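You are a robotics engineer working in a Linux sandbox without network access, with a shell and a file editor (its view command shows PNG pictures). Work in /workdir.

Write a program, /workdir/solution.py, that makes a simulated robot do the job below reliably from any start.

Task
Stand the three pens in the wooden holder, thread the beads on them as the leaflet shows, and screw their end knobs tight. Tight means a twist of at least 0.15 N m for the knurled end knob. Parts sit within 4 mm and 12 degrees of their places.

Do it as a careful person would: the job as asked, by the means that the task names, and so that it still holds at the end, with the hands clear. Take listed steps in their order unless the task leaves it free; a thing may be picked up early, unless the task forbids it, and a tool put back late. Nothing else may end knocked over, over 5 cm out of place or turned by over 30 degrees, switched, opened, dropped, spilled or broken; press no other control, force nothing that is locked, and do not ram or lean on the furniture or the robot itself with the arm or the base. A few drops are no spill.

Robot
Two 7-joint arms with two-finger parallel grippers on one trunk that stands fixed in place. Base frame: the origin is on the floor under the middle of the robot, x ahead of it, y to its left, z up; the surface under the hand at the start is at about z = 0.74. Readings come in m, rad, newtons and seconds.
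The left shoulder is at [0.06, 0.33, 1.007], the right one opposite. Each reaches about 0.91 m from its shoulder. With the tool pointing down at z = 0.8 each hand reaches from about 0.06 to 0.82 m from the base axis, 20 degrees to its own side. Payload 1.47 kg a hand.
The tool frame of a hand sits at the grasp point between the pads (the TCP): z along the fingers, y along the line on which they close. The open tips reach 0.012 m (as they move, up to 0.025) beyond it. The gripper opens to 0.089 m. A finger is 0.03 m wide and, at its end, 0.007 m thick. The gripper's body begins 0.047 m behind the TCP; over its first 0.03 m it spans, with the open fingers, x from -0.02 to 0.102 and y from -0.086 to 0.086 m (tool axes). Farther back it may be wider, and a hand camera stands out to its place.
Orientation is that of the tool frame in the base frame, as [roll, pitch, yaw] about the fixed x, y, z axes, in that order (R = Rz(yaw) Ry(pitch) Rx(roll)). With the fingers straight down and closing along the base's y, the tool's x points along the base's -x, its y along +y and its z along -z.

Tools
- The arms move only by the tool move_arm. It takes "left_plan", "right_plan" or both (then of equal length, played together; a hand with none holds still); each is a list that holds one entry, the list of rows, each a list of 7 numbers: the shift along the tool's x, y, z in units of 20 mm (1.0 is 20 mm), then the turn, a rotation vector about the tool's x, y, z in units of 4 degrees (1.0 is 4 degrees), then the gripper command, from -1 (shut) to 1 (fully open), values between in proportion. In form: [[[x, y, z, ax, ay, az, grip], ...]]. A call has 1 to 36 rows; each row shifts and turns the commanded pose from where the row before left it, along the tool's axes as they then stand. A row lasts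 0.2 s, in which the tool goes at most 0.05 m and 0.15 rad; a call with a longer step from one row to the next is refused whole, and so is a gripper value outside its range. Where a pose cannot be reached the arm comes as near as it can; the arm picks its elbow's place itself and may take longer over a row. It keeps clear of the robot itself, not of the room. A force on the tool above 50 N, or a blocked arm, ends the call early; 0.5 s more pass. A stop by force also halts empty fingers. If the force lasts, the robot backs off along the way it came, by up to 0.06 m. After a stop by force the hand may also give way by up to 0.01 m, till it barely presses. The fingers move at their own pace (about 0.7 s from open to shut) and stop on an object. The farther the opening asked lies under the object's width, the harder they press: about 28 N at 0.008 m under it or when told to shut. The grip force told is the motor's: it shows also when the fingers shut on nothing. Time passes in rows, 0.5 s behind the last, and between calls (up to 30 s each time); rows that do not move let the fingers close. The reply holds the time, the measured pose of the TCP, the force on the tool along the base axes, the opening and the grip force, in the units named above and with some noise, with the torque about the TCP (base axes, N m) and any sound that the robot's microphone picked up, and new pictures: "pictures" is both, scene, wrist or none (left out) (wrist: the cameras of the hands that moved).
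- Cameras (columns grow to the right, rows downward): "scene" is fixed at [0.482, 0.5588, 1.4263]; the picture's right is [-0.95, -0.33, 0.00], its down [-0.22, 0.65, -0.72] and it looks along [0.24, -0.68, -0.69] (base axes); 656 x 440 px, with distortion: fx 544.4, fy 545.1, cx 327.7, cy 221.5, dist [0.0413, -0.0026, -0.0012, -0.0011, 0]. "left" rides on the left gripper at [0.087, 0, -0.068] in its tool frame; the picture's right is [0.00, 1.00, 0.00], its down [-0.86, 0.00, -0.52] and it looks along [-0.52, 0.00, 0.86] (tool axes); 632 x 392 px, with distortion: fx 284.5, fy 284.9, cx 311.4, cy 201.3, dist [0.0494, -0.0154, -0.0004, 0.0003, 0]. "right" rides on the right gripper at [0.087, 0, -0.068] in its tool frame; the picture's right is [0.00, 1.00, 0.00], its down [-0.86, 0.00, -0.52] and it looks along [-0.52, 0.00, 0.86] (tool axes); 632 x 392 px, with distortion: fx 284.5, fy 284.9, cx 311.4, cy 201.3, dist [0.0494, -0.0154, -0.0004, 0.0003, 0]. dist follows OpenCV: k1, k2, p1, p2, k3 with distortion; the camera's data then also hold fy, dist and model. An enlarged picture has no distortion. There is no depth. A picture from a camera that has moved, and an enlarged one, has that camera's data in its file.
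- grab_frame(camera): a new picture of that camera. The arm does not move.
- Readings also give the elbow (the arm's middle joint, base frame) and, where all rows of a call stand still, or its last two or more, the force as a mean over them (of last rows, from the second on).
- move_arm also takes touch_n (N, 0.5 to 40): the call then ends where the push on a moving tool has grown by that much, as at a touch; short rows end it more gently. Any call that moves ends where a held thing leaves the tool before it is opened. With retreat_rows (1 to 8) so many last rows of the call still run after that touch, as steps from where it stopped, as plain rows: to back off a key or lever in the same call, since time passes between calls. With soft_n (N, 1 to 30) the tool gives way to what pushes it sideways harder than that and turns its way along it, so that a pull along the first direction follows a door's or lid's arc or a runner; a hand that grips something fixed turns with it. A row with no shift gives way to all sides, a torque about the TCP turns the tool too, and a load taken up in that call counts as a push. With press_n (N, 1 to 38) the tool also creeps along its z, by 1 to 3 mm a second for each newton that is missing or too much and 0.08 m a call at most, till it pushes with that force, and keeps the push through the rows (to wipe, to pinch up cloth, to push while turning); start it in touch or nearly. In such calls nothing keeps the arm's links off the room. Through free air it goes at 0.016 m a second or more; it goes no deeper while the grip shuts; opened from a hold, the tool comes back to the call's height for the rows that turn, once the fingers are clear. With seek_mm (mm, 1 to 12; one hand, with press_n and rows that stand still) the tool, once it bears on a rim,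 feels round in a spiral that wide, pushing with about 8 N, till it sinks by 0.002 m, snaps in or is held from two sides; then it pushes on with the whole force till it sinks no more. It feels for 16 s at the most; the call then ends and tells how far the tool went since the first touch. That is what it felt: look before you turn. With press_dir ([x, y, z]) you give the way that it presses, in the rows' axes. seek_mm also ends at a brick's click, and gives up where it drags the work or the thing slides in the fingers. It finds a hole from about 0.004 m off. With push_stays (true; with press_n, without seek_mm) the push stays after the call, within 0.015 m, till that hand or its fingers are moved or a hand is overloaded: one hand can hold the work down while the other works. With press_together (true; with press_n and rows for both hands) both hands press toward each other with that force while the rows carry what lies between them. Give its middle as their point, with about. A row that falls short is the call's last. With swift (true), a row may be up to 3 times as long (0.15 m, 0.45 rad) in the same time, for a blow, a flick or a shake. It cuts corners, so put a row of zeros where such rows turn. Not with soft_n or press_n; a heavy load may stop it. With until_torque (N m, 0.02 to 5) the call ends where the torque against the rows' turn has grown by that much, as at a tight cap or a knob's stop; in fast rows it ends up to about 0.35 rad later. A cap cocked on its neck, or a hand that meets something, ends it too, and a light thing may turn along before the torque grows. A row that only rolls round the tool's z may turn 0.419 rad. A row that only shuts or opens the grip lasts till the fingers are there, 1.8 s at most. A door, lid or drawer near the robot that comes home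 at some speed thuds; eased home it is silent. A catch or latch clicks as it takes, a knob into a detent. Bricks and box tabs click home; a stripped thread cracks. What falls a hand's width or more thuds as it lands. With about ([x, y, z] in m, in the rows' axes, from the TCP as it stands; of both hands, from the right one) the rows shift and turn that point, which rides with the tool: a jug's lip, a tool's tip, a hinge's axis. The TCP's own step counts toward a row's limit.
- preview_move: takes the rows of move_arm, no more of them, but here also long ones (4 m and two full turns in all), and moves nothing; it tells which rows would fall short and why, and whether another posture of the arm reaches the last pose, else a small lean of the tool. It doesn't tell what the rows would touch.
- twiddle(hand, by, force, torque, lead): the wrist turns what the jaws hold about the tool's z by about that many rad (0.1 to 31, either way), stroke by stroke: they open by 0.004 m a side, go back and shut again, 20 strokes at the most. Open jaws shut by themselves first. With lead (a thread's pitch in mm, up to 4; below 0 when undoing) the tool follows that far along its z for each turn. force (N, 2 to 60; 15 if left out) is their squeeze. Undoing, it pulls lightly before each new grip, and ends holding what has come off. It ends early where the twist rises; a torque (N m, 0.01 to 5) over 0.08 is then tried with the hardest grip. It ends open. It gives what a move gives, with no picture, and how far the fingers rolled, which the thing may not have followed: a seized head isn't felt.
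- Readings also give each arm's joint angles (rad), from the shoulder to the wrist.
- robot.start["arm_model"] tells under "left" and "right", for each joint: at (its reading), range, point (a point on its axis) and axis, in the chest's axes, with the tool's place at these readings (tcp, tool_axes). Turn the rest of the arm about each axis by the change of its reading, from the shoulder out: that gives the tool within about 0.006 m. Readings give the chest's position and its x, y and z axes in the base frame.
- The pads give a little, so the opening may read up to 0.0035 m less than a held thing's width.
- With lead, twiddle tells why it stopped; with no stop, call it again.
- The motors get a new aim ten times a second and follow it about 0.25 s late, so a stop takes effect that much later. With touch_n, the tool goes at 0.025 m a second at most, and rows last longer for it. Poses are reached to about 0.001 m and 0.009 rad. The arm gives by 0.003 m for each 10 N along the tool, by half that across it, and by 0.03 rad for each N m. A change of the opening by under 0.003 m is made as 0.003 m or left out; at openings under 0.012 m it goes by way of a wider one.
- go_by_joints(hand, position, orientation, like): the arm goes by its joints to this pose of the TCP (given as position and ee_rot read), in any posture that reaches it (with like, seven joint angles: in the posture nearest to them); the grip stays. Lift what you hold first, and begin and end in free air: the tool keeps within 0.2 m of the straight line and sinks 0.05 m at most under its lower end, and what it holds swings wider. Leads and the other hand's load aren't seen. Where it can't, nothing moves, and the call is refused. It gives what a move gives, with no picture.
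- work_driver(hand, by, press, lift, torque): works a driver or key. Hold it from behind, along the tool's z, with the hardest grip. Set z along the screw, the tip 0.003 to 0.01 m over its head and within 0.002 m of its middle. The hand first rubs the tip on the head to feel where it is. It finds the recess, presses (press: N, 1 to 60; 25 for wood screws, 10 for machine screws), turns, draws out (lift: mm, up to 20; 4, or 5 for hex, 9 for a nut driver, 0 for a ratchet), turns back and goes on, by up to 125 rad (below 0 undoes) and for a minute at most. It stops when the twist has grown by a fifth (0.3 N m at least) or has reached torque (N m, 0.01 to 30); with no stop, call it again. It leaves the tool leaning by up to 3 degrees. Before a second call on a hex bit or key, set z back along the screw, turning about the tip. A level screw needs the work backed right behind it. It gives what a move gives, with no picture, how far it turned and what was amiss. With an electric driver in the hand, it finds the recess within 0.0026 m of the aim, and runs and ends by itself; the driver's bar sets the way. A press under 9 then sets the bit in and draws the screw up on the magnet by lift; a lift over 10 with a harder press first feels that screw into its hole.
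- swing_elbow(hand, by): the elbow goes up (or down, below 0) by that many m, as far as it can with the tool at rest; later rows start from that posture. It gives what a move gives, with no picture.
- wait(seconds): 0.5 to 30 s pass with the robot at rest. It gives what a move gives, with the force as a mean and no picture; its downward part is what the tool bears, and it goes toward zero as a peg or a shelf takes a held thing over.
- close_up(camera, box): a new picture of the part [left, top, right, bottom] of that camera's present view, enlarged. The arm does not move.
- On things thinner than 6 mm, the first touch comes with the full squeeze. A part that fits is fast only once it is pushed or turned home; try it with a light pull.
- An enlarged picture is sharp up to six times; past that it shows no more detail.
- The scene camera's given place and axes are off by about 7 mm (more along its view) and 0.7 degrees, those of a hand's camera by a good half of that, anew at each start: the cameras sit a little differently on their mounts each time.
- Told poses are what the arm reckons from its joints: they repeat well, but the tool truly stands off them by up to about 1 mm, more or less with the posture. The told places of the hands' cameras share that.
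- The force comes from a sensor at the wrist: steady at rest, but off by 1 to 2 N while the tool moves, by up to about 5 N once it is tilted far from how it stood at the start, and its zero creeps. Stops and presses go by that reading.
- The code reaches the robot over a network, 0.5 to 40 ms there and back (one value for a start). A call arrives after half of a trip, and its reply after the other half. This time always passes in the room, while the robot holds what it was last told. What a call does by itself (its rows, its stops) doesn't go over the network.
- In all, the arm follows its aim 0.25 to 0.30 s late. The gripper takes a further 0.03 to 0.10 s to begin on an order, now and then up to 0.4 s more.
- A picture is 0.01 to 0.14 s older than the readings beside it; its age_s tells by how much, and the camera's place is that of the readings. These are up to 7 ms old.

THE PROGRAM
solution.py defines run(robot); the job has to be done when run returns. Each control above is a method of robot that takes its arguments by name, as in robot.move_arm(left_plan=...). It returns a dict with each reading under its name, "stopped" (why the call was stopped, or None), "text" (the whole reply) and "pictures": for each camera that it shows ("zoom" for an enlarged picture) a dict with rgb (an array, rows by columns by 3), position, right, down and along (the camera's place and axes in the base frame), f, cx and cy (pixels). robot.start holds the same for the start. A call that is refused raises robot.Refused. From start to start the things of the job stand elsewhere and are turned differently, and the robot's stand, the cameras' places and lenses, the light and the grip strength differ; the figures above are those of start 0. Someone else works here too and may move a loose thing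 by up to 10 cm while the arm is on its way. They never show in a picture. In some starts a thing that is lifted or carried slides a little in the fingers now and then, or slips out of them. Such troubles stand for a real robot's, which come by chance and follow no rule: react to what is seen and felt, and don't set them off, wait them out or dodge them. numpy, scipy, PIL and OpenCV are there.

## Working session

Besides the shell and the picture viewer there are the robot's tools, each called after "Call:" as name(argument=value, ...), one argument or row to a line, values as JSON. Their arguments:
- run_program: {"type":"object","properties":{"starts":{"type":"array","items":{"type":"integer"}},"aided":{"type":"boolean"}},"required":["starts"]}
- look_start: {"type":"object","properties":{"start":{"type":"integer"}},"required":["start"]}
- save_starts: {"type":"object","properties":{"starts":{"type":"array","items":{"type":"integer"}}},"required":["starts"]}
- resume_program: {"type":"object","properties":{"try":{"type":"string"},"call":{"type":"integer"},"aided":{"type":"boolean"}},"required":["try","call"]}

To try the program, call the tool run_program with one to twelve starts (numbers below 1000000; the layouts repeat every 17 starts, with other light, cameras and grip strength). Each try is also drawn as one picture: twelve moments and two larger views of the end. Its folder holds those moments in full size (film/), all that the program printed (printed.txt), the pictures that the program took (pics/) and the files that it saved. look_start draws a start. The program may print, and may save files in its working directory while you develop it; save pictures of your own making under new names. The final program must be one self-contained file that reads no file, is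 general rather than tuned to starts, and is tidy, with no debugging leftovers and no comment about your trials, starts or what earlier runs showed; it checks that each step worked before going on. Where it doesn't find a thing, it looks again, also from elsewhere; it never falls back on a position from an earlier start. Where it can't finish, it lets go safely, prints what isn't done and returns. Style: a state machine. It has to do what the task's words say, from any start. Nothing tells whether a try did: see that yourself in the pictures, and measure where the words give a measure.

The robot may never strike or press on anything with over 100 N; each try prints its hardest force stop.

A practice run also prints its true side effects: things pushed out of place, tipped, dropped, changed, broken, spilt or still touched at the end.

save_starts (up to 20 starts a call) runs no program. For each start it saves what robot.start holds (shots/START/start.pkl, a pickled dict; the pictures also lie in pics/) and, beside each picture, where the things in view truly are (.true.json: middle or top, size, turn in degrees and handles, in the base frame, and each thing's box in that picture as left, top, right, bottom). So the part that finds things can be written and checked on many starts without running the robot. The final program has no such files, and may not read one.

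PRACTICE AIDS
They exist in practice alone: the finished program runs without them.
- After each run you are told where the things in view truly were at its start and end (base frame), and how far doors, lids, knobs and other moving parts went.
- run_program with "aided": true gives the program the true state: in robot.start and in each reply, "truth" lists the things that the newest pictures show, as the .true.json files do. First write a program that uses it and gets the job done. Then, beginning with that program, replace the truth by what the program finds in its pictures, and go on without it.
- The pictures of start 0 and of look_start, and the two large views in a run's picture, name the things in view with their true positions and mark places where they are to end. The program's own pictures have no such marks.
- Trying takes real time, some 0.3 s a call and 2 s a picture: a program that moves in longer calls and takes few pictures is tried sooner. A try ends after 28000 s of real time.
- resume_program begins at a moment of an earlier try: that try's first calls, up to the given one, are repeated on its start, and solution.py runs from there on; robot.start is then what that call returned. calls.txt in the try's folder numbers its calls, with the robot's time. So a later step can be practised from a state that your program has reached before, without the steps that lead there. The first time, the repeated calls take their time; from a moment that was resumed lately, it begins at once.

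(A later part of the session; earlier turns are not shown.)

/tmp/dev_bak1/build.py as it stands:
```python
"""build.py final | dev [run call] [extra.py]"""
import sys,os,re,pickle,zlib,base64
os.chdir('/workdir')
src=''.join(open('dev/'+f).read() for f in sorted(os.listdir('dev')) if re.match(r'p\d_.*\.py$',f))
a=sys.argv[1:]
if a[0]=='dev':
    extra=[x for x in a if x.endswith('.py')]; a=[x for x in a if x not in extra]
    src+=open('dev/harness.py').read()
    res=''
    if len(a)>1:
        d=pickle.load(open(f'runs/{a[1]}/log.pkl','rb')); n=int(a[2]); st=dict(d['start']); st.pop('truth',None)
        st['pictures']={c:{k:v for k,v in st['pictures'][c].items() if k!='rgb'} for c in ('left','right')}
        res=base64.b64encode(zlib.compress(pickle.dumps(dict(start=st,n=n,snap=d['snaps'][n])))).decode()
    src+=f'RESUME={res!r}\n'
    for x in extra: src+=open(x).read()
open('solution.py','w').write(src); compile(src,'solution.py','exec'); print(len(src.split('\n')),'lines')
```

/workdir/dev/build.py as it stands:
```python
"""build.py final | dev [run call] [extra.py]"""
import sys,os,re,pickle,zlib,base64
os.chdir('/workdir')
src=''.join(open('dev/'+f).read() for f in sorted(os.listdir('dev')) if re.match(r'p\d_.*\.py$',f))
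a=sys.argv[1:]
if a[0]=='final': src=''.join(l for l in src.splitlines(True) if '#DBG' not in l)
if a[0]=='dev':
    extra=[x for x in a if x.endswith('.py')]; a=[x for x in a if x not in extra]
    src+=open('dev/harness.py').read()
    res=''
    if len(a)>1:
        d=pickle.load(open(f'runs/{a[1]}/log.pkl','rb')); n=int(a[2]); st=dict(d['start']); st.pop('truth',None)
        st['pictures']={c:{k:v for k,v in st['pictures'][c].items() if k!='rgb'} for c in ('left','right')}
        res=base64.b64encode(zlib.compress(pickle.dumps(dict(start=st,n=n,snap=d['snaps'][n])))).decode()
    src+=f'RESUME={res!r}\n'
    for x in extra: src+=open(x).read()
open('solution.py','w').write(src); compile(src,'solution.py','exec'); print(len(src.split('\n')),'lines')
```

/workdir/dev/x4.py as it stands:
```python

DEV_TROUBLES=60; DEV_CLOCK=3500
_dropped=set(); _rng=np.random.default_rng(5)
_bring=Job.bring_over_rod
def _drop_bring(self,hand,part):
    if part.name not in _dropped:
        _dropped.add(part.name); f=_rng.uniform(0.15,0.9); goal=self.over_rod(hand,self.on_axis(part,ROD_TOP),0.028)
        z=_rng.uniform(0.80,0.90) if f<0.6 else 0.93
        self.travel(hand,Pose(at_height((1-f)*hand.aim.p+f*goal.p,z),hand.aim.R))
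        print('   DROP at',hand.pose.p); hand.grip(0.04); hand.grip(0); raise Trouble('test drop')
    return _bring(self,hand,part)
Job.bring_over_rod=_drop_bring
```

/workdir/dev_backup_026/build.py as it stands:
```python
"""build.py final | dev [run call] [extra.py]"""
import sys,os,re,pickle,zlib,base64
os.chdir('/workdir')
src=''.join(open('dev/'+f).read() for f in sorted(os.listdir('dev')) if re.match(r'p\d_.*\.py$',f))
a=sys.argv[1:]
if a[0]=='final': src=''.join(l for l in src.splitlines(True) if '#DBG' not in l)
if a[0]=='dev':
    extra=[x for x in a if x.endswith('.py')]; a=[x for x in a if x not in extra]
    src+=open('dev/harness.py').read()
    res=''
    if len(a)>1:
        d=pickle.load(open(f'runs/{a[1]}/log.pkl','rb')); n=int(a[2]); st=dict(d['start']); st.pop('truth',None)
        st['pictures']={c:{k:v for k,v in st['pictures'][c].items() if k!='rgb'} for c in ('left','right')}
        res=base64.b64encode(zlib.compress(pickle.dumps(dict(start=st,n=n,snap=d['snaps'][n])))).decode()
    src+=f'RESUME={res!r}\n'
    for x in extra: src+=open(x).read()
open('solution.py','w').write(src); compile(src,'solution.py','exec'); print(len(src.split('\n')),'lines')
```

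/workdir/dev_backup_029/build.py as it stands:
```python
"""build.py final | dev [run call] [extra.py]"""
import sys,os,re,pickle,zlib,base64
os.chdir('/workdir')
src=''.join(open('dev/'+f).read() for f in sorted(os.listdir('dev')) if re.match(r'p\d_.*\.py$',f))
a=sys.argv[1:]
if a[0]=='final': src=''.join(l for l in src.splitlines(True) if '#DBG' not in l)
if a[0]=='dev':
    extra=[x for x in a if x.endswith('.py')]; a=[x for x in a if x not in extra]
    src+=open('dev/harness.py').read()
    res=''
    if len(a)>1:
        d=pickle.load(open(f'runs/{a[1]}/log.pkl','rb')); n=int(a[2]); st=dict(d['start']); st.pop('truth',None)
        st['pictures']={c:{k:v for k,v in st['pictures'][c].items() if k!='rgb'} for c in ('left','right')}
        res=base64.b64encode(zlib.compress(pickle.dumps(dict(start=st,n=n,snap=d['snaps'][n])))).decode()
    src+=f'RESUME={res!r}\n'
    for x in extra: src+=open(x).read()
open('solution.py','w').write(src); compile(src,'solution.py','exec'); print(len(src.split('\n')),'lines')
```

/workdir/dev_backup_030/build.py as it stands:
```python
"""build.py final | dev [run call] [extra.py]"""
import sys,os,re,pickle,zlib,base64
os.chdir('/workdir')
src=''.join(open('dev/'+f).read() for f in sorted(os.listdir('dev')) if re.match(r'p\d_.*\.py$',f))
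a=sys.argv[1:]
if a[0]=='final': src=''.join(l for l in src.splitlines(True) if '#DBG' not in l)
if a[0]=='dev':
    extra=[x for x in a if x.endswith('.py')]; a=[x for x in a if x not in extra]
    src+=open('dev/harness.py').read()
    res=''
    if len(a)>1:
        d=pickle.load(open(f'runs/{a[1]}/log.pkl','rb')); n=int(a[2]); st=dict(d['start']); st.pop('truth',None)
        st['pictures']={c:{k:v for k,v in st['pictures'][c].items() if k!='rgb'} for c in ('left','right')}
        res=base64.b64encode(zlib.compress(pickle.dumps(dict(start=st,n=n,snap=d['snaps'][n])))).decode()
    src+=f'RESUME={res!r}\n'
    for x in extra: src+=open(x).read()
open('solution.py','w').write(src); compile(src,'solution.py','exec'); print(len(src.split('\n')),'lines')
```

```bash
cd /workdir && cat dev/p2_view.py; cat dev/lib.py dev/show.py
```

```text
# ------------------------------------------------------------------ pictures

CAMERA_MOUNT = Pose([0.087, 0.0, -0.068], frame_along([-0.517, 0.0, 0.856], [0.0, 1.0, 0.0]))
FINGER_HALF_WIDTH = 0.0165
FINGER_BLOCKS = ((-0.001, 0.010, -0.05, 0.026), (0.0, 0.016, -0.05, 0.006), (0.0, 0.05, -0.06, -0.018))
COLOUR_MIX = np.array([[0.33, 0.34, 0.33], [1.1, -1.1, 0.0], [0.45, 0.45, -0.9]], np.float32)


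class View:
    """One picture. `fix` is the camera's true seat relative to its told place; `table` the table's colour."""

    def __init__(self, picture, fix=Pose([0, 0, 0]), mount=CAMERA_MOUNT, table=(100, 90, 70), opening=0.09):
        self.rgb = np.asarray(picture['rgb'])
        self.table = np.asarray(table, np.float32)
        self.opening = opening
        axes = np.column_stack([picture['right'], picture['down'], picture['along']])
        self.told = Pose(picture['position'], Rotation.from_matrix(axes).as_matrix())
        self.pose = self.told * fix
        self.tool = self.told * mount.inverse()
        self.focal = np.array([picture['f'], picture.get('fy', picture['f'])], float)
        self.centre = np.array([picture['cx'], picture['cy']], float)
        self.dist = np.array(picture.get('dist', np.zeros(5)), float)
        self.size = np.array(self.rgb.shape[1::-1])
        self.floor = 0.12 * float(np.percentile(self.rgb[::4, ::4], 90)) + 2
        self._blurred, self._directions = {}, {}

    @property
    def eye(self):
        return self.pose.p

    def pixels(self, local):
        depth = np.maximum(local[..., 2], 1e-3)
        x = np.clip(local[..., 0] / depth, -2, 2)
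        y = np.clip(local[..., 1] / depth, -2, 2)
        k1, k2, p1, p2, _ = self.dist
        r2 = x * x + y * y
        gain = 1 + k1 * r2 + k2 * r2 * r2
        u = x * gain + 2 * p1 * x * y + p2 * (r2 + 2 * x * x)
        v = y * gain + 2 * p2 * x * y + p1 * (r2 + 2 * y * y)
        return np.stack([u, v], -1) * self.focal + self.centre

    def project(self, points):
        return self.pixels(self.pose.local(points))

    def inside(self, uv, margin=2):
        return np.all((uv >= margin) & (uv <= self.size - 1 - margin), axis=-1)

    def ray(self, uv):
        uv = np.asarray(uv, float)
        local = np.r_[(uv - self.centre) / self.focal, 1.0]
        for _ in range(8):
            local[:2] += (uv - self.pixels(local)) / self.focal * 0.9
        return unit(self.pose.R @ local)

    def on_level(self, uv, z):
        ray = self.ray(uv)
        return self.eye + ray * (z - self.eye[2]) / ray[2]

    def scale(self, point):
        """Pixels per metre at that point."""
        return self.focal[0] / max(self.pose.local(point)[2], 0.01)

    def blurred(self, blur):
        if blur not in self._blurred:
            self._blurred[blur] = cv2.GaussianBlur(self.rgb.astype(np.float32), (0, 0), blur)
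        return self._blurred[blur]

    def tones(self, blur):
        """Log brightness and two log colour ratios."""
        return np.log(self.blurred(blur) + self.floor) @ COLOUR_MIX.T

    def directions(self, shrink):
        """For each pixel of a shrunk picture, the cosine and sine of twice its edge's angle; small if faint."""
        if shrink not in self._directions:
            tones = cv2.resize(self.tones(0.6 + 0.5 * shrink), None, fx=1 / shrink, fy=1 / shrink,
                               interpolation=cv2.INTER_AREA)
            gx, gy = cv2.Sobel(tones, cv2.CV_32F, 1, 0) / 8, cv2.Sobel(tones, cv2.CV_32F, 0, 1) / 8
            xx, yy, xy = (gx * gx).sum(-1), (gy * gy).sum(-1), (gx * gy).sum(-1)
            damp = xx + yy + 2 * np.median(xx + yy) + 1e-5
            self._directions[shrink] = (xx - yy) / damp, 2 * xy / damp
        return self._directions[shrink]

    def colours(self, points):
        """The colours at those of the points that are in sight."""
        uv = self.project(points)
        return sample(self.blurred(1.1), uv[None])[0][self.inside(uv) & ~behind_fingers(self, points)]

    def tint(self, rgb):
        """The same three tones, counted from those of the table."""
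        floor = 0.04 * self.table.mean()
        return np.log((rgb + floor) / (self.table + floor)) @ COLOUR_MIX.T


def sample(image, uv, border=cv2.BORDER_REPLICATE):
    uv = uv.astype(np.float32)
    return cv2.remap(image, uv[..., 0], uv[..., 1], cv2.INTER_LINEAR, borderMode=border)


def behind_fingers(view, points):
    """Which of the points the hand's own fingers hide."""
    eye, half = view.tool.local(view.eye), view.opening / 2
    rays = view.tool.local(points) - eye
    hidden = np.zeros(rays.shape[:-1], bool)
    for inner, outer, low, high in FINGER_BLOCKS:
        for side in (1, -1):
            a = (np.array([-FINGER_HALF_WIDTH, side * (half + inner), low]) - eye) / (rays + 1e-9)
            b = (np.array([FINGER_HALF_WIDTH, side * (half + outer), high]) - eye) / (rays + 1e-9)
            enter, leave = np.minimum(a, b).max(-1), np.maximum(a, b).min(-1)
            hidden |= (enter < leave) & (enter < 1) & (leave > 0)
    return hidden


class Plan:
    """A picture redrawn as a map of the level plane at height z."""

    def __init__(self, view, z, low, high, step=MM):
        self.view, self.z, self.step = view, z, step
        self.low = np.array(low[:2], float)
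        x, y = np.meshgrid(np.arange(low[0], high[0], step), np.arange(low[1], high[1], step))
        self.points = np.stack([x, y, np.full_like(x, z)], -1)
        self.uv = view.project(self.points)
        self.seen = view.inside(self.uv) & (view.pose.local(self.points)[..., 2] > 0.02)
        self.seen[self.seen] = ~behind_fingers(view, self.points[self.seen])
        blur = max(0.7, 0.4 * step * view.scale(view.on_level(view.size / 2, z)))
        self.tint = view.tint(sample(view.blurred(blur), self.uv))

    def point(self, column_row):
        return np.r_[self.low + np.asarray(column_row) * self.step, self.z]

    def cells(self, points):
        return (np.asarray(points)[..., :2] - self.low) / self.step

    def covered(self, points):
        """The cells that a body with these corner points hides."""
        eye = self.view.eye
        return polygon(self.seen.shape, self.cells(eye + (points - eye) * (self.z - eye[2]) / (points - eye)[:, 2:])) > 0

    def edges(self):
        """The cells in which something other than a bare surface shows."""
        tint = cv2.GaussianBlur(self.tint, (0, 0), 0.8)
        slope = np.sqrt((cv2.Sobel(tint, cv2.CV_32F, 1, 0) ** 2 + cv2.Sobel(tint, cv2.CV_32F, 0, 1) ** 2).sum(-1)) / 8
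        return (slope > 0.045) & self.seen

    def sharp_edges(self):
        """Like `edges`, but without the soft borders of shadows."""
        tint = cv2.GaussianBlur(self.tint, (0, 0), 0.8)
        sharp = (np.linalg.norm(tint - cv2.GaussianBlur(tint, (0, 0), 1.2), axis=-1) > 0.025) & self.seen
        return cv2.morphologyEx(sharp.astype(np.uint8), cv2.MORPH_CLOSE, np.ones((5, 5), np.uint8)) > 0

    def at(self, cell_map, points):
        return sample(cell_map.astype(np.float32), self.cells(points)[None], cv2.BORDER_CONSTANT)[0]


def polygon(shape, cells):
    mask = np.zeros(shape, np.float32)
    cv2.fillConvexPoly(mask, cv2.convexHull(np.round(cells * 8).astype(np.int32)), 1.0, cv2.LINE_8, 3)
    return mask


# ------------------------------------------------------------------ outlines
# An outline is a list of edges in a part's own axes. An edge is (name, points, tangents).

def line(name, a, b, count):
    a, b = np.array(a, float), np.array(b, float)
    share = (np.arange(count)[:, None] + 0.5) / count
    return name, a + share * (b - a), np.tile(unit(b - a), (count, 1))


def ring(name, radius, z, count, start=0.0, span=2 * np.pi):
    a = start + span * (np.arange(count) + 0.5) / count
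    points = np.column_stack([radius * np.cos(a), radius * np.sin(a), np.full(count, z)])
    return name, points, np.column_stack([-np.sin(a), np.cos(a), np.zeros(count)])


def only(edge, keep):
    return edge[0], edge[1][keep], edge[2][keep]


def moved(edge, pose):
    return edge[0], pose(edge[1]), edge[2] @ pose.R.T


def flanks(name, radius, z0, z1, eye, count):
    """The two sides of a cylinder as seen from `eye`."""
    swing = np.arccos(min(radius / max(norm(eye[:2]), 1e-6), 1.0))
    sides = [radius * heading(bearing(eye) + sign * swing) for sign in (1, -1)]
    return [line(name, sides[0] + UP * z0, sides[0] + UP * z1, count),
            line(name, sides[1] + UP * z1, sides[1] + UP * z0, count)]


def hexagon(flats, z=0.0):
    return np.array([flats / np.sqrt(3) * heading((30 + 60 * k) * DEG) + UP * z for k in range(6)])


class Trace:
    """A part's outline as it falls in one view."""

    def __init__(self, view, outline, pose, hidden=None):
        edges = [e for e in outline(pose.local(view.eye)) if len(e[1])]
        self.view = view
        names = np.concatenate([[e[0]] * len(e[1]) for e in edges])
        local = np.vstack([e[1] for e in edges])
        tangents = np.vstack([e[2] for e in edges])
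        uv = view.project(pose(local))
        along = unit(view.project(pose(local + 0.1 * MM * tangents)) - uv)
        keep = view.inside(uv, 4)
        if hidden is not None:
            keep &= ~hidden(view, pose(local))
        self.names, self.local, self.uv, self.along = names[keep], local[keep], uv[keep], along[keep]
        self.across = self.along[:, ::-1] * [1, -1]

    def slopes(self, pose):
        """How each point's pixel moves with the six ways of nudging the pose."""
        return np.stack([(self.view.project(pose.nudged(step)(self.local)) - self.uv) / 1e-5
                         for step in 1e-5 * np.eye(6)], -1)

    def edges(self, reach, blur):
        """For each point the nearby edge: its offset in pixels and its strength."""
        offsets = np.arange(-reach - 1, reach + 1.01, 0.5)
        lines = self.uv[:, None] + offsets[:, None] * self.across[:, None]
        image = self.view.blurred(blur)
        profile = np.mean([sample(image, lines + shift * blur * self.along[:, None])
                           for shift in (-3, -1.5, 0, 1.5, 3)], 0)
        profile = (profile / (profile.mean(1, keepdims=True) + self.view.floor)) @ COLOUR_MIX.T
        strength = np.linalg.norm(profile[:, 2:] - profile[:, :-2], axis=-1) * blur
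        offsets = offsets[1:-1]
        left, mid, right = strength[:, :-2], strength[:, 1:-1], strength[:, 2:]
        worth = (mid > left) * (mid >= right) * mid / (mid + 0.03)
        worth = worth * np.exp(-0.5 * (offsets[1:-1] / (0.8 * reach)) ** 2)
        rows, best = np.arange(len(mid)), worth.argmax(1)
        a, b, c = left[rows, best], mid[rows, best], right[rows, best]
        fine = np.clip(0.25 * (a - c) / np.minimum(a - 2 * b + c, -1e-9), -0.5, 0.5)
        return offsets[1:-1][best] + fine, b * (worth[rows, best] > 0)

    def agreement(self):
        """For each point, how well the picture's edge runs along the outline: 0 on average in mere grain."""
        cos2, sin2 = (sample(part, self.uv[None])[0] for part in self.view.directions(1))
        a, b = self.across.T
        return (a * a - b * b) * cos2 + 2 * a * b * sin2

    def match_map(self, reach, shrink):
        """How well the outline matches for each shift of it in the picture."""
        n = int(np.ceil(reach / shrink))
        cos2, sin2 = (np.pad(part, n + 1) for part in self.view.directions(shrink))
        total = np.zeros((2 * n + 1, 2 * n + 1), np.float32)
        cells = np.round((self.uv + 0.5) / shrink - 0.5).astype(int) + 1
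        for (u, v), (a, b) in zip(cells, self.across):
            window = np.s_[v:v + 2 * n + 1, u:u + 2 * n + 1]
            total += np.float32(a * a - b * b) * cos2[window] + np.float32(2 * a * b) * sin2[window]
        return total / max(len(cells), 1), (np.arange(2 * n + 1) - n) * shrink


def search(view, outline, pose, spread, reach, hidden=None):
    """Slide the outline over the picture by up to `reach`; gives the best pose and its match."""
    trace = Trace(view, outline, pose, hidden)
    if len(trace.uv) < 8:
        return pose, 0.0
    pixels = reach * view.scale(pose(trace.local.mean(0)))
    total, shifts = trace.match_map(pixels, int(np.clip(round(view.scale(pose.p) * 0.15 * MM), 1, 3)))
    total -= 0.03 * (shifts[:, None] ** 2 + shifts ** 2) / pixels ** 2
    row, column = np.unravel_index(total.argmax(), total.shape)
    slopes = trace.slopes(pose).reshape(-1, 6) * spread
    wanted = np.tile([shifts[column], shifts[row]], len(trace.uv))
    step = np.linalg.solve(slopes.T @ slopes + len(wanted) * 0.3 * np.eye(6), slopes.T @ wanted)
    return pose.nudged(step * spread), float(total.max())


class Fit:
    """A part's pose refined on the edges in one or more views.

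    `spread` is how far the pose may be from `prior` in each of its six ways, and `support` the
    share of each named edge that was found where the fitted outline has it. `share` is that of
    the whole outline, `match` how well the picture's edges run along it, and `score` the sum of that.
    """

    def __init__(self, views, outline, pose, spread, hidden=None, prior=None, reaches=(7, 4, 3, 2)):
        prior = prior or pose
        spread = np.asarray(spread, float)
        self.pose, self.support, self.count = pose, {}, 0
        self.share = self.match = self.score = 0.0
        for reach in reaches:
            rows, offsets, weights, names = [], [], [], []
            for view in views:
                trace = Trace(view, outline, self.pose, hidden)
                if len(trace.uv):
                    offset, strength = trace.edges(reach, 1.5 if reach > 4 else 1.1)
                    rows.append(np.einsum('ni,nij->nj', trace.across, trace.slopes(self.pose)))
                    offsets.append(offset)
                    weights.append(strength ** 2 / (strength ** 2 + 0.02 ** 2))
                    names.append(trace.names)
            if not rows:
                return
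            rows, offsets = np.vstack(rows) * spread, np.concatenate(offsets)
            weights, names = np.concatenate(weights), np.concatenate(names)
            drift = self.pose.inverse() * prior
            pull = np.r_[drift.p, rotvec(drift.R)] / spread
            step = np.zeros(6)
            for width in (reach, 0.5 * reach, 0.3 * reach, 0.3 * reach, 0.3 * reach):
                w = weights / (1 + ((offsets - rows @ step) / width) ** 2) ** 2
                step = np.linalg.solve(rows.T @ (rows * w[:, None]) + np.eye(6), rows.T @ (offsets * w) + pull)
            self.pose = self.pose.nudged(step * spread)
        good = np.exp(-0.5 * (offsets - rows @ step) ** 2) * np.minimum(weights / 0.4, 1)
        self.count = len(good)
        self.support = {str(name): float(good[names == name].mean()) for name in set(names)}
        self.share = float(good.mean())
        trace = Trace(views[-1], outline, self.pose, hidden)
        if len(trace.uv):
            self.match, self.score = float(trace.agreement().mean()), float(trace.agreement().sum())


def spread(x, y, z, tilt, spin):
    """How unsure a pose is: millimetres along its axes, degrees of tilt and of spin."""
    return np.array([x * MM, y * MM, z * MM, tilt * DEG, tilt * DEG, spin * DEG])
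import os,re
_parts=[f for f in sorted(os.listdir('/workdir/dev')) if re.match(r'p\d_.*\.py$',f)]
for _f in _parts: exec(compile(open('/workdir/dev/'+_f).read(),_f,'exec'))
exec(open('/workdir/dev/tools.py').read())
def load(run): return pickle.load(open(f'/workdir/runs/{run}/log.pkl','rb'))
def table_of(d,cam):
    e=[e for e in d['log'] if e['tag']=='survey' and e['cam']==cam][0]
    return np.median(View(e['pic']).colours(np.array([[x,y,0.74] for x in np.arange(0.40,0.5,0.01) for y in np.arange(-0.45,0.35,0.01)])),0)
def tpose(t): return upright(t['centre'],t['yaw']*DEG)
def rgb_of(e):
    r=e['pic']['rgb']; return r if r.ndim==3 else cv2.imdecode(r,1)
def PP(x): return x and Pose(*x)
def view_of(e): return View(dict(e['pic'],rgb=rgb_of(e)),PP(e['fix']),PP(e['mount']),e['table'],e['width'])

def rounded(d): return {str(k):round(v,2) for k,v in sorted(d.items())}
exec(open('/workdir/dev/lib.py').read())
d=load(sys.argv[1]); cols=int(sys.argv[2]); sc=float(sys.argv[3])
if len(sys.argv)==4:
    for i,e in enumerate(d['log']): print(i,e['tag'],e['n'],e['cam'],rgb_of(e).shape,round(e['pic']['f']))
    sys.exit()
ims=[]
for a in sys.argv[4:]:
    for i in (range(int(a.split('-')[0]),int(a.split('-')[1])+1) if '-' in a else [int(a)]):
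        e=d['log'][i]; im=bright(rgb_of(e)).copy(); cv2.putText(im,f"{i} #{e['n']} {e['tag'].split('/')[-1]} {e.get('part')}",(3,18),0,0.6,(255,0,0),2); ims.append(im)
tile(ims,cols,sc=sc)
```

```bash
cd /workdir && awk '/^== 113 /,/^== 200/' runs/031_start25/dbg.txt | head -70 | cut -c1-260; python dev/show.py 031_start25 3 0.6 | sed -n 28,70p
```

```text
== 113 stand_pen teal pen t=183
   holder moved 1.5
   [call 118 ['left hand out of reach, approached as far as the arm can: row 1']]
   elbow left [0.243, 0.4709, 1.1941] [0.251, 0.4082, 1.2221] [-0.539 -0.008 -0.09 ]
   held pen [ 0.673 -0.116 -1.146] [ 0.079 -0.316 29.787] {'barrel': 0.84, 'collar': 0.84, 'cone': 0.43, 'end': 0.62, 'rod': 0.8} 0.012
   held pen [ 0.419  0.38  -0.135] [ 0.057 -0.521 29.732] {'barrel': 0.78, 'collar': 0.79, 'cone': 0.52, 'end': 0.6, 'rod': 0.77} 0.012
   hole [ 0.06  -0.415  0.01 ] 0.91 24 [-0.41, 0.51, 0.62, 2.283, 1.267, 1.166, -2.642]
   seated stopped in row 7 (le 1 -103 [ 0.032  0.224 22.175] [0.0, -0.2, 0.7]
   standing [-0.349  0.19   1.094] {'barrel': 0.44, 'collar': 0.36, 'end': 0.39, 'rod': 0.12} [-0.907  0.924 23.001] {'barrel': 0.56, 'collar': 0.12, 'end': 0.37, 'rod': 0.07}
   standing [-0.131 -0.181  0.421] {'barrel': 0.39, 'collar': 0.51, 'end': 0.55, 'rod': 0.11} [-0.458 -0.135 22.67 ] {'barrel': 0.48, 'collar': 0.12, 'end': 0.35, 'rod': 0.12}
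   standing [-1.52  -0.285  0.45 ] {'barrel': 0.37, 'collar': 0.51, 'end': 0.69, 'rod': 0.09} [-0.603  0.825 23.897] {'barrel': 0.49, 'collar': 0.18, 'end': 0.51, 'rod': 0.05}
   standing [-1.18  -0.272  2.076] {'barrel': 0.39, 'collar': 0.44, 'end': 0.51, 'rod': 0.1} [-1.196  0.672 23.518] {'barrel': 0.54, 'collar': 0.22, 'end': 0.56, 'rod': 0.04}
   standing [-0.948 -0.47   1.635] {'barrel': 0.46, 'collar': 0.5, 'end': 0.37, 'rod': 0.07} [-1.066  0.476 23.003] {'barrel': 0.5, 'collar': 0.18, 'end': 0.61, 'rod': 0.06}
Trouble: the teal pen does not go into its hole.
== 136 recover teal pen t=214
== 141 stand_pen teal pen t=224
   [call 146 ['left hand out of reach, approached as far as the arm can: row 1']]
   elbow left [0.244, 0.4609, 1.2009] [0.2541, 0.382, 1.2261] [-0.105 -0.417 -0.37 ]
   held pen [ 0.854 -0.653  0.602] [ 0.487  0.606 -0.302] {'barrel': 0.39, 'collar': 0.58, 'cone': 0.41, 'end': 0.53, 'rod': 0.14} 0.0136
   held pen [11.526  0.143 -4.422] [-0.178 -2.596  0.28 ] {'barrel': 0.6, 'collar': 0.36, 'cone': 0.66, 'end': 0.35, 'rod': 0.26} 0.0136
   hole [ 0.205 -0.639  0.01 ] 0.92 24 [-0.225, 0.457, 0.422, 2.286, 1.337, 1.255, -2.681]
   seated stopped in row 4 (le 3 -103 [ 0.134  0.235 34.739] [0.7, -0.7, 1.0]
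Trouble: the teal pen does not go into its hole.
== 152 recover teal pen t=236
== 157 stand_pen teal pen t=244
   holder moved 1.6
   held pen [12.363  0.679 -2.638] [ 0.082 -0.307 -0.111] {'barrel': 0.04, 'collar': 0.73, 'cone': 0.16, 'end': 0.35, 'rod': 0.41} 0.0136
Trouble: the teal pen has slid in the fingers.
== 162 recover teal pen t=250
   swing left [-0.   0.   0.5  2.  -0.   1.2 -1.4] [ 0.1 -0.1 -0.   2.1  0.1  1.  -0.4] [0.0948, 0.329, 1.3029] [ 0.1 -0.6 -0.1]
== 168 lay_down teal pen t=261
   spot [0. 0. 0.] 0.0 0.048913028
== 175 find_part teal pen t=274
   candidate [0.388 0.19  0.758] [0.361 0.15  0.745] [0.496 0.868 0.003] {'barrel': 0.96, 'cone': 0.79, 'end': 0.98, 'rod': 0.92} 0.67
== 178 pick_pen teal pen t=277
   pen [-0.554 -0.156  1.081] {'barrel': 0.99, 'collar': 0.67, 'cone': 0.67, 'end': 0.75, 'rod': 0.94}
   pen [0.442 0.59  0.229] {'barrel': 0.96, 'collar': 0.96, 'cone': 0.41, 'end': 0.67, 'rod': 0.92}
== 185 stand_pen teal pen t=288
   [call 190 ['left hand out of reach, approached as far as the arm can: row 1']]
   elbow left [0.227, 0.4591, 1.2167] [0.2351, 0.413, 1.2331] [ 0.158  0.365 -0.28 ]
   held pen [ 0.127 -0.633 -0.205] [-0.111  0.249 -0.055] {'barrel': 1.0, 'collar': 0.88, 'cone': 0.6, 'end': 0.68, 'rod': 0.96} 0.0136
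   held pen [ 0.625  0.354 -0.041] [ 0.17  -0.456 -0.185] {'barrel': 0.45, 'collar': 0.86, 'cone': 0.69, 'end': 0.64, 'rod': 0.9} 0.0136
   hole [-0.143 -0.242  0.01 ] 0.93 24 [-0.468, 0.447, 0.628, 2.524, 1.733, 1.229, -2.943]
   seated stopped in row 8 (le 14 -83 [-0.468  0.096 23.091] [0.7, -0.7, 1.3]
   standing [-0.63  -1.137 -0.641] {'barrel': 0.93, 'collar': 0.85, 'end': 0.51, 'rod': 0.89} [-0.043 -0.635 21.286] {'barrel': 0.73, 'collar': 0.29, 'end': 0.17, 'rod': 0.63}
   standing [ 0.146 -0.449  0.266] {'barrel': 0.94, 'collar': 0.95, 'end': 0.32, 'rod': 0.92} [ 0.163 -0.278 21.647] {'barrel': 0.69, 'collar': 0.27, 'end': 0.36, 'rod': 0.98}
== 207 find_part purple pen t=319
   candidate [0.66  0.198 0.758] [0.613 0.202 0.758] [ 0.999 -0.054  0.003] {'barrel': 0.99, 'cone': 0.94, 'end': 0.99, 'rod': 0.93} 0.61
== 210 pick_pen purple pen t=323
   pen [0.509 0.446 1.191] {'barrel': 0.95, 'collar': 0.62, 'cone': 0.79, 'end': 0.74, 'rod': 0.9}
   pen [-0.552  0.048  0.217] {'barrel': 0.92, 'collar': 0.92, 'cone': 0.55, 'end': 0.72, 'rod': 0.88}
== 217 stand_pen purple pen t=332
   [call 222 ['left hand out of reach, approached as far as the arm can: row 1']]
   elbow left [0.268, 0.4709, 1.1671] [0.278, 0.4079, 1.194] [-0.257 -0.075 -0.16 ]
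   held pen [-0.046 -0.282 -0.123] [ 0.071 -0.198 -0.128] {'barrel': 0.82, 'collar': 0.93, 'cone': 0.66, 'end': 0.46, 'rod': 0.81} 0.0136
   held pen [ 0.537 -0.116  0.412] [-0.057 -0.08   0.104] {'barrel': 0.83, 'collar': 0.9, 'cone': 0.55, 'end': 0.6, 'rod': 0.84} 0.0136
   hole [ 0.45  -0.034  0.01 ] 0.92 24 [-0.354, 0.604, 0.52, 2.094, 1.173, 1.225, -2.562]
   seated None 1 -104 [0.258 0.28  0.838] [1.2, -0.9, 1.3]
   standing [ 0.084 -0.515 -0.941] {'barrel': 0.87, 'collar': 0.82, 'end': 0.5, 'rod': 0.91} [-0.01  -0.564 24.412] {'barrel': 0.65, 'collar': 0.37, 'end': 0.13, 'rod': 0.95}
== 236 find_part white round bead t=358
   swing left [ 0.1  0.2  0.2  1.8 -0.   1.2 -1.4] [-0.  -0.1  0.1  2.1  0.1  1.  -0.4] [0.0949, 0.3279, 1.3031] [0.  0.  0.1]
   candidate [ 0.698 -0.31   0.754] [(0.84, 93), (0.59, 53), (0.69, 63)] [ 0.698 -0.311  0.753] [-0.004 -0.     1.   ]
      tint [ 0.212 -0.078 -0.148] white 0.95
== 241 pick_turned white round bead t=365
   grasp right 1 [ 0.  0. 18.] [ 0.  0. -1.]
   part [ 0.423 -0.159  0.118] [ 698.348 -311.142  753.038] [0.001 0.002 1.   ] 0.86
   part [0.416 0.18  0.111] [ 698.764 -310.961  753.15 ] [0.001 0.003 1.   ] 0.81
== 249 thread_bead white round bead t=375
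   rod [-0.084 -0.248  0.005] {'edge': 0.99, 'rod': 0.93, 'top': 0.6}
   held [ 0.75   0.047 17.915] [ 0.098 -0.    18.375] [-0.005 -0.006 -1.   ] 0.73 0.0192
27 calibrate/calibrate_on_holder 74 left (389, 632, 3) 451
28 find_part/see_pen 76 left (392, 632, 3) 284
29 find_part/see_pen 77 left (389, 632, 3) 608
30 pick_pen/refit_pen 79 left (389, 632, 3) 347
31 pick_pen/refit_pen 82 left (389, 632, 3) 302
32 stand_pen/track_holder 87 left (392, 632, 3) 284
33 stand_pen/measure_pen 89 left (392, 632, 3) 284
34 stand_pen/measure_pen 91 left (392, 632, 3) 284
35 stand_pen 92 left (389, 632, 3) 1133
36 check_part/track_holder 98 left (392, 632, 3) 284
37 check_part/see_standing 99 left (389, 632, 3) 540
38 find_part/see_pen 105 left (392, 632, 3) 284
39 find_part/see_pen 106 left (389, 632, 3) 602
40 pick_pen/refit_pen 108 left (389, 632, 3) 347
41 pick_pen/refit_pen 111 left (389, 632, 3) 302
42 stand_pen/track_holder 116 left (392, 632, 3) 284
43 stand_pen/measure_pen 119 left (392, 632, 3) 284
44 stand_pen/measure_pen 121 left (392, 632, 3) 284
45 stand_pen 122 left (389, 632, 3) 1119
46 stand_pen/rock_pen/see_standing 127 left (389, 632, 3) 350
47 stand_pen/rock_pen/see_standing 129 left (389, 632, 3) 350
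48 stand_pen/rock_pen/see_standing 131 left (389, 632, 3) 352
49 stand_pen/rock_pen/see_standing 133 left (389, 632, 3) 352
50 stand_pen/rock_pen/see_standing 135 left (389, 632, 3) 352
51 stand_pen/track_holder 144 left (392, 632, 3) 284
52 stand_pen/measure_pen 147 left (392, 632, 3) 284
53 stand_pen/measure_pen 149 left (392, 632, 3) 284
54 stand_pen 150 left (389, 632, 3) 1119
55 stand_pen/track_holder 160 left (392, 632, 3) 284
56 stand_pen/measure_pen 162 left (392, 632, 3) 284
57 lay_down/clear_spot 170 left (392, 632, 3) 284
58 find_part/see_pen 177 left (392, 632, 3) 284
59 find_part/see_pen 178 left (389, 632, 3) 596
60 pick_pen/refit_pen 180 left (389, 632, 3) 370
61 pick_pen/refit_pen 183 left (389, 632, 3) 330
62 stand_pen/track_holder 188 left (392, 632, 3) 284
63 stand_pen/measure_pen 191 left (392, 632, 3) 284
64 stand_pen/measure_pen 193 left (392, 632, 3) 284
65 stand_pen 194 left (389, 632, 3) 1119
66 stand_pen/rock_pen/see_standing 199 left (389, 632, 3) 383
67 check_part/track_holder 203 left (392, 632, 3) 284
68 check_part/see_standing 204 left (389, 632, 3) 540
69 find_part/see_pen 209 left (392, 632, 3) 284
```

```bash
cd /workdir && python dev/show.py 031_start25 3 0.8 44 46 48 50 52 53 56 66 64
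```

```text
(no output)
```

View /workdir/v/a.png

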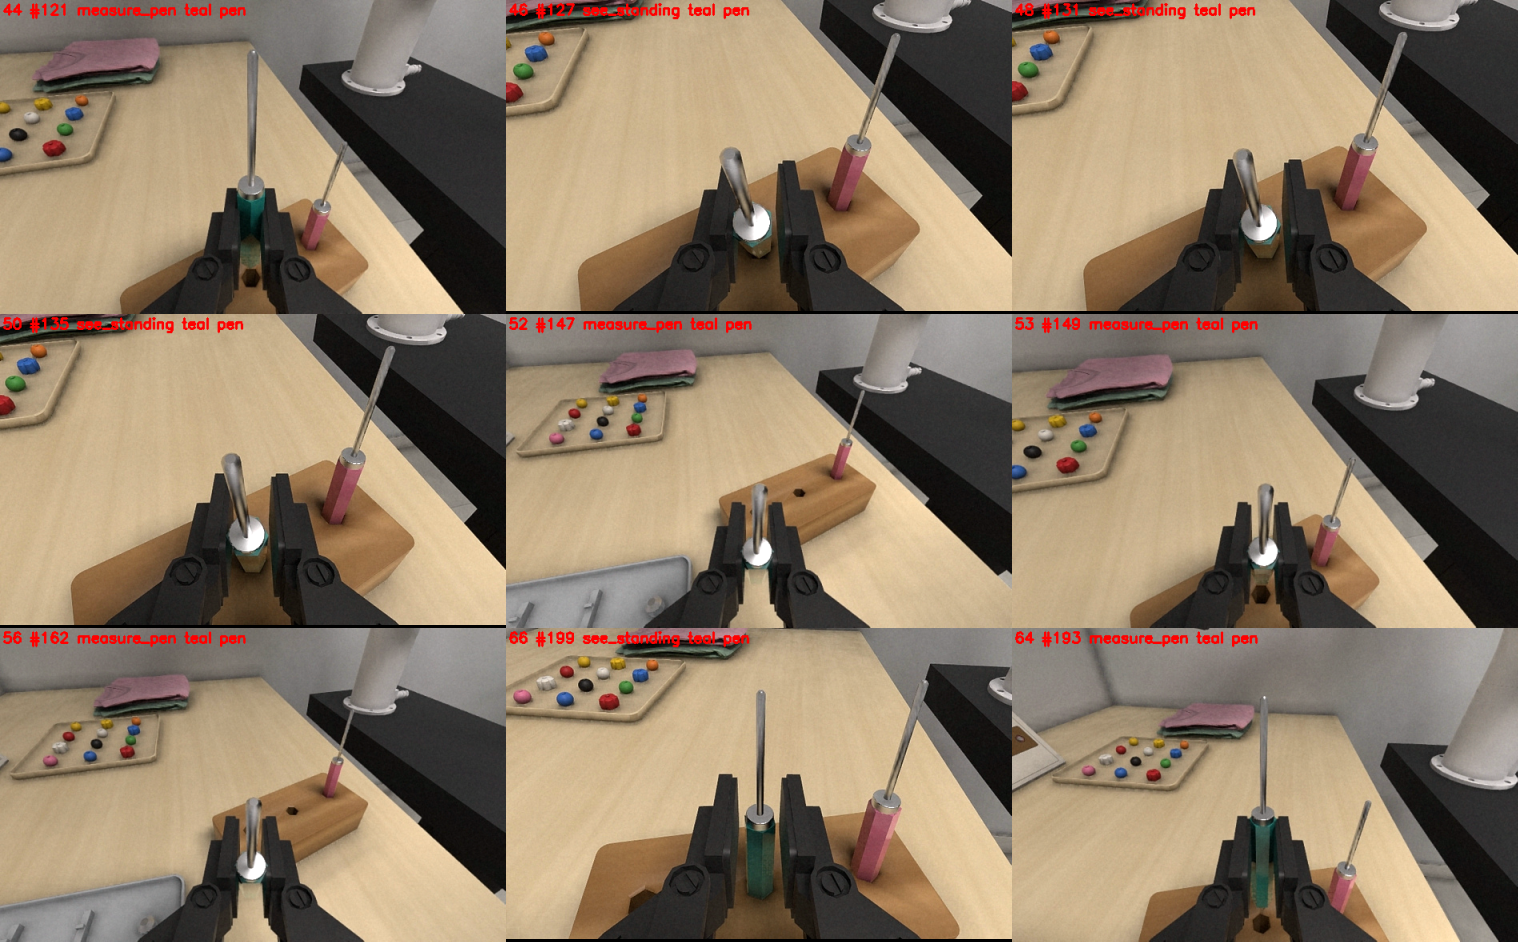

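```bash
cd /workdir && for f in runs/02[5-9]_*/dbg.txt runs/03*/dbg.txt; do awk -v f=$f '/held pen/{w=$NF; l=$0} /seated /{ if (w<0.0133 || $0 ~ /stopped/) print f, w, $0}' $f; done | cut -c1-200; echo; cat runs/03*/dbg.txt | grep -c 'seated '
```

```text
runs/027_start0/dbg.txt 0.0129    seated stopped in row 9 (le 13 [ 0.404  0.041 20.544] [1.6, -7.4, -0.7]
runs/027_start0/dbg.txt 0.0129    seated stopped in row 9 (le 12 [ 0.128 -0.524 19.571] [1.9, -8.1, 0.1]
runs/027_start0/dbg.txt 0.0129    seated stopped in row 9 (le 12 [-1.026 -0.525 19.504] [-0.6, -7.2, 0.6]
runs/027_start0/dbg.txt 0.0129    seated stopped in row 9 (le 12 [ 0.967 -0.742 19.3  ] [1.6, -8.0, 0.2]
runs/027_start0/dbg.txt 0.012    seated stopped in row 9 (le 9 [ 0.128 -0.645 20.153] [1.8, -8.2, -0.1]
runs/027_start0/dbg.txt 0.012    seated stopped in row 9 (le 8 [ 0.098 -0.044 21.954] [1.3, -7.3, -0.7]
runs/027_start0/dbg.txt 0.012    seated stopped in row 10 (l 8 [-0.029 -0.563 19.242] [1.5, -8.0, -0.1]
runs/027_start0/dbg.txt 0.012    seated stopped in row 9 (le 8 [ 0.188 -0.079 20.289] [2.1, -8.2, 0.2]
runs/027_start11/dbg.txt 0.0136    seated stopped in row 8 (le 2 [-0.004  0.441 22.995] [0.4, -0.1, -0.5]
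runs/027_start11/dbg.txt 0.0136    seated stopped in row 8 (le 2 [ 0.21  -0.058 22.696] [0.1, 0.0, -0.9]
runs/027_start11/dbg.txt 0.0136    seated stopped in row 8 (le 0 [-0.454 -0.288 22.914] [0.1, 0.2, -0.7]
runs/027_start11/dbg.txt 0.0136    seated stopped in row 8 (le 2 [ 0.333  0.002 23.199] [0.4, 1.0, -0.8]
runs/027_start12/dbg.txt 0.0134    seated stopped in row 9 (le 14 [-0.077 -0.319 19.52 ] [-0.4, -0.4, 0.1]
runs/027_start12/dbg.txt 0.0134    seated stopped in row 10 (l 13 [ 0.328 -0.272 19.803] [0.0, -0.3, 0.2]
runs/027_start12/dbg.txt 0.0131    seated stopped in row 9 (le 14 [-0.394 -0.991 19.77 ] [-0.3, -0.6, -0.2]
runs/027_start12/dbg.txt 0.0128    seated stopped in row 9 (le 14 [-0.193 -0.488 20.983] [0.1, -0.1, -0.3]
runs/027_start12/dbg.txt 0.0128    seated stopped in row 9 (le 14 [-0.217 -0.451 20.677] [-0.3, -0.9, -0.2]
runs/027_start12/dbg.txt 0.0128    seated stopped in row 9 (le 13 [-0.175  0.204 20.014] [-0.4, 0.0, 0.3]
runs/027_start12/dbg.txt 0.0122    seated stopped in row 9 (le 13 [ 0.125 -0.593 20.701] [-0.3, -0.6, 0.3]
runs/027_start12/dbg.txt 0.0122    seated stopped in row 9 (le 13 [ 0.126 -0.594 20.632] [-0.5, -0.7, -0.3]
runs/027_start13/dbg.txt 0.0136    seated stopped in row 8 (le 0 [ 0.136 -0.061 22.18 ] [1.9, 3.0, -0.9]
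runs/027_start13/dbg.txt 0.0129    seated stopped in row 8 (le 0 [ 0.15  -0.219 21.201] [2.5, 4.2, -0.2]
runs/027_start13/dbg.txt 0.0129    seated stopped in row 8 (le 1 [-0.363  0.34  21.721] [1.4, 2.9, -0.7]
runs/027_start13/dbg.txt 0.0129    seated stopped in row 8 (le 2 [ 0.583  0.148 21.368] [2.3, 3.4, -0.8]
runs/027_start13/dbg.txt 0.0122    seated stopped in row 9 (le 2 [ 0.289 -0.296 20.734] [1.7, 3.2, -0.9]
runs/027_start13/dbg.txt 0.0122    seated stopped in row 9 (le 2 [-0.234  0.204 21.059] [2.4, 3.3, -1.1]
runs/027_start13/dbg.txt 0.0122    seated stopped in row 9 (le 2 [ 0.484  0.153 20.014] [1.9, 3.3, -0.9]
runs/027_start13/dbg.txt 0.0122    seated stopped in row 9 (le 2 [ 0.043 -0.162 21.094] [2.1, 3.5, -0.7]
runs/030_start17/dbg.txt 0.0136    seated stopped in row 8 (le 13 [ 0.524 -0.041 22.689] [0.5, -1.5, -0.8]
runs/030_start18/dbg.txt 0.0137    seated stopped in row 8 (le 1 [ 0.315  0.669 22.489] [0.0, 0.1, 0.3]
runs/030_start18/dbg.txt 0.0137    seated stopped in row 8 (le 0 [ 0.722 -0.287 22.058] [0.0, 0.0, -0.1]
runs/030_start20/dbg.txt 0.0137    seated stopped in row 8 (le 3 [-0.183 -0.026 22.266] [1.4, 0.2, -0.7]
runs/030_start20/dbg.txt 0.0137    seated stopped in row 8 (le 1 [ 0.491  0.771 21.961] [1.2, 0.1, -0.4]
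runs/030_start20/dbg.txt 0.0137    seated stopped in row 8 (le 2 [ 0.608 -0.424 22.722] [1.0, 0.0, -0.8]
runs/030_start22/dbg.txt 0.0132    seated stopped in row 7 (le 0 [-0.037  0.057 23.52 ] [0.1, 0.5, -0.4]
runs/030_start24/dbg.txt 0.0136    seated stopped in row 8 (le 2 [-0.285  0.279 22.222] [-0.3, 0.4, -0.4]
runs/030_start26/dbg.txt 0.0135    seated stopped in row 7 (le 2 [ 0.283  0.28  23.377] [0.8, 0.2, -0.3]
runs/030_start26/dbg.txt 0.0135    seated stopped in row 7 (le 0 [ 0.061 -0.88  23.159] [0.8, 0.0, -0.6]
runs/030_start26/dbg.txt 0.0135    seated stopped in row 8 (le 1 [ 0.682 -0.653 22.632] [0.9, -0.1, -0.2]
runs/030_start27/dbg.txt 0.0127    seated stopped in row 8 (le 0 [-0.003  0.042 21.868] [-2.5, 0.5, -0.3]
runs/030_start27/dbg.txt 0.0136    seated stopped in row 14 (l 2 [0.067 0.336 5.085] [-2.1, 0.1, -2.2]
runs/030_start31/dbg.txt 0.0132    seated stopped in row 8 (le 2 [-0.104  0.962 21.993] [0.5, 0.5, 0.2]
runs/030_start32/dbg.txt 0.0137    seated stopped in row 8 (le 1 [ 0.607 -0.252 22.457] [0.3, 0.1, 0.1]
runs/031_start25/dbg.txt 0.012    seated stopped in row 7 (le 1 -103 [ 0.032  0.224 22.175] [0.0, -0.2, 0.7]
runs/031_start25/dbg.txt 0.0136    seated stopped in row 4 (le 3 -103 [ 0.134  0.235 34.739] [0.7, -0.7, 1.0]
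runs/031_start25/dbg.txt 0.0136    seated stopped in row 8 (le 14 -83 [-0.468  0.096 23.091] [0.7, -0.7, 1.3]
runs/031_start27/dbg.txt 0.0136    seated stopped in row 8 (le 1 -104 [-0.097  0.416 21.503] [-2.7, 0.9, -0.1]
runs/031_start32/dbg.txt 0.0137    seated stopped in row 7 (le 0 -104 [ 0.422  0.062 22.822] [0.3, 0.4, -0.4]
runs/031_start33/dbg.txt 0.0137    seated stopped in row 8 (le 0 -104 [-0.286 -0.112 22.595] [1.5, -3.6, 1.6]
runs/031_start33/dbg.txt 0.0137    seated stopped in row 8 (le 2 -103 [-0.947  0.154 22.166] [1.6, -3.8, 2.2]
runs/031_start33/dbg.txt 0.0137    seated stopped in row 8 (le 2 -103 [-0.503  0.455 21.538] [1.7, -3.3, 2.1]
runs/031_start40/dbg.txt 0.0137    seated stopped in row 7 (le 1 -104 [ 0.174 -0.326 22.396] [0.1, -1.6, 0.3]
runs/031_start46/dbg.txt 0.0137    seated stopped in row 9 (le 14 -96 [-0.114 -0.702 20.375] [0.6, -0.5, 1.2]
runs/031_start46/dbg.txt 0.0137    seated stopped in row 9 (le 14 -84 [ 0.61  -0.586 18.726] [0.8, -0.1, 0.9]
runs/031_start46/dbg.txt 0.0137    seated stopped in row 9 (le 14 -74 [ 0.29  -0.283 20.82 ] [1.5, -0.9, 0.4]

53
```

```bash
cd /workdir && for f in runs/03*/dbg.txt; do awk -v f=$f '/^==/{if(s&&n){printf "%d ", n-1}; s=0;n=0} /seated stopped/{s=1} /standing/{if(s)n++}' $f; done; echo; python dev/build.py dev dev/x4.py
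```

```text
1 1 1 1 1 1 1 3 1 1 1 1 1 1 1 4 1 3 1 1 1 1 1 1 1 1 
2124 lines
```

Call:
run_program(
  starts=[21],
  aided=true,
)

```text
start 21: the program ran to its end; ended at 1086 s after 623 calls; force stops 0; side effects: none; picture: runs/032_start21/film.png
truly, at the start (base frame, m): wooden pen holder middle [0.662, 0.021, 0.761], turned 88.0 degrees; pink bead pen middle [0.65, 0.226, 0.758], turned -2.0 degrees; white round bead middle [0.637, -0.208, 0.752], turned -89.0 degrees; red flower bead middle [0.575, -0.118, 0.752], turned -89.0 degrees; yellow round bead middle [0.697, -0.253, 0.752], turned -89.0 degrees; teal bead pen middle [0.648, 0.17, 0.758], turned -2.0 degrees; orange round bead middle [0.577, -0.255, 0.752], turned -89.0 degrees; white flower bead middle [0.696, -0.162, 0.752], turned -89.0 degrees; blue round bead middle [0.635, -0.116, 0.752], turned -89.0 degrees; purple bead pen middle [0.652, 0.282, 0.758], turned -2.0 degrees; green round bead middle [0.576, -0.163, 0.752], turned -89.0 degrees; yellow flower bead middle [0.637, -0.255, 0.752], turned -89.0 degrees; pink round bead middle [0.695, -0.115, 0.752], turned -89.0 degrees; knurled end knob middle [0.55, 0.286, 0.752], turned 88.0 degrees; knurled end knob middle [0.548, 0.23, 0.752], turned 88.0 degrees; knurled end knob middle [0.546, 0.174, 0.752], turned 88.0 degrees
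truly, at the end (base frame, m): wooden pen holder middle [0.416, 0.018, 0.761], turned 16.0 degrees; pink bead pen middle [0.363, 0.002, 0.816], turned -104.0 degrees; white round bead middle [0.376, -0.042, 0.749], turned 118.0 degrees; red flower bead middle [0.575, -0.118, 0.752], turned -89.0 degrees; yellow round bead middle [0.697, -0.253, 0.752], turned -89.0 degrees; teal bead pen middle [0.416, 0.018, 0.816], turned -104.0 degrees; orange round bead middle [0.577, -0.255, 0.752], turned -89.0 degrees; white flower bead middle [0.696, -0.162, 0.752], turned -89.0 degrees; blue round bead middle [0.635, -0.116, 0.752], turned -89.0 degrees; purple bead pen middle [0.471, 0.033, 0.816], turned -104.0 degrees; green round bead middle [0.576, -0.163, 0.752], turned -89.0 degrees; yellow flower bead middle [0.637, -0.255, 0.752], turned -89.0 degrees; pink round bead middle [0.695, -0.115, 0.752], turned -89.0 degrees; knurled end knob middle [0.55, 0.286, 0.752], turned 88.0 degrees; knurled end knob middle [0.548, 0.23, 0.752], turned 88.0 degrees; knurled end knob middle [0.546, 0.174, 0.752], turned 88.0 degrees
Trouble: test drop. [166 thread_bead white round bead t=243]
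Trouble: the white round bead is nowhere in sight and in reach. [172 find_part white round bead t=251]
Trouble: the white round bead is nowhere in sight and in reach. [320 find_part white round bead t=523]
Trouble: the white round bead is nowhere in sight and in reach. [473 find_part white round bead t=809]
Not done: white round bead, orange round bead, green round bead, red flower bead, white flower bead, yellow flower bead, yellow round bead, blue round bead, pink round bead, knob of the pink pen, knob of the teal pen, knob of the purple pen. [621 finish white round bead t=1082]
```

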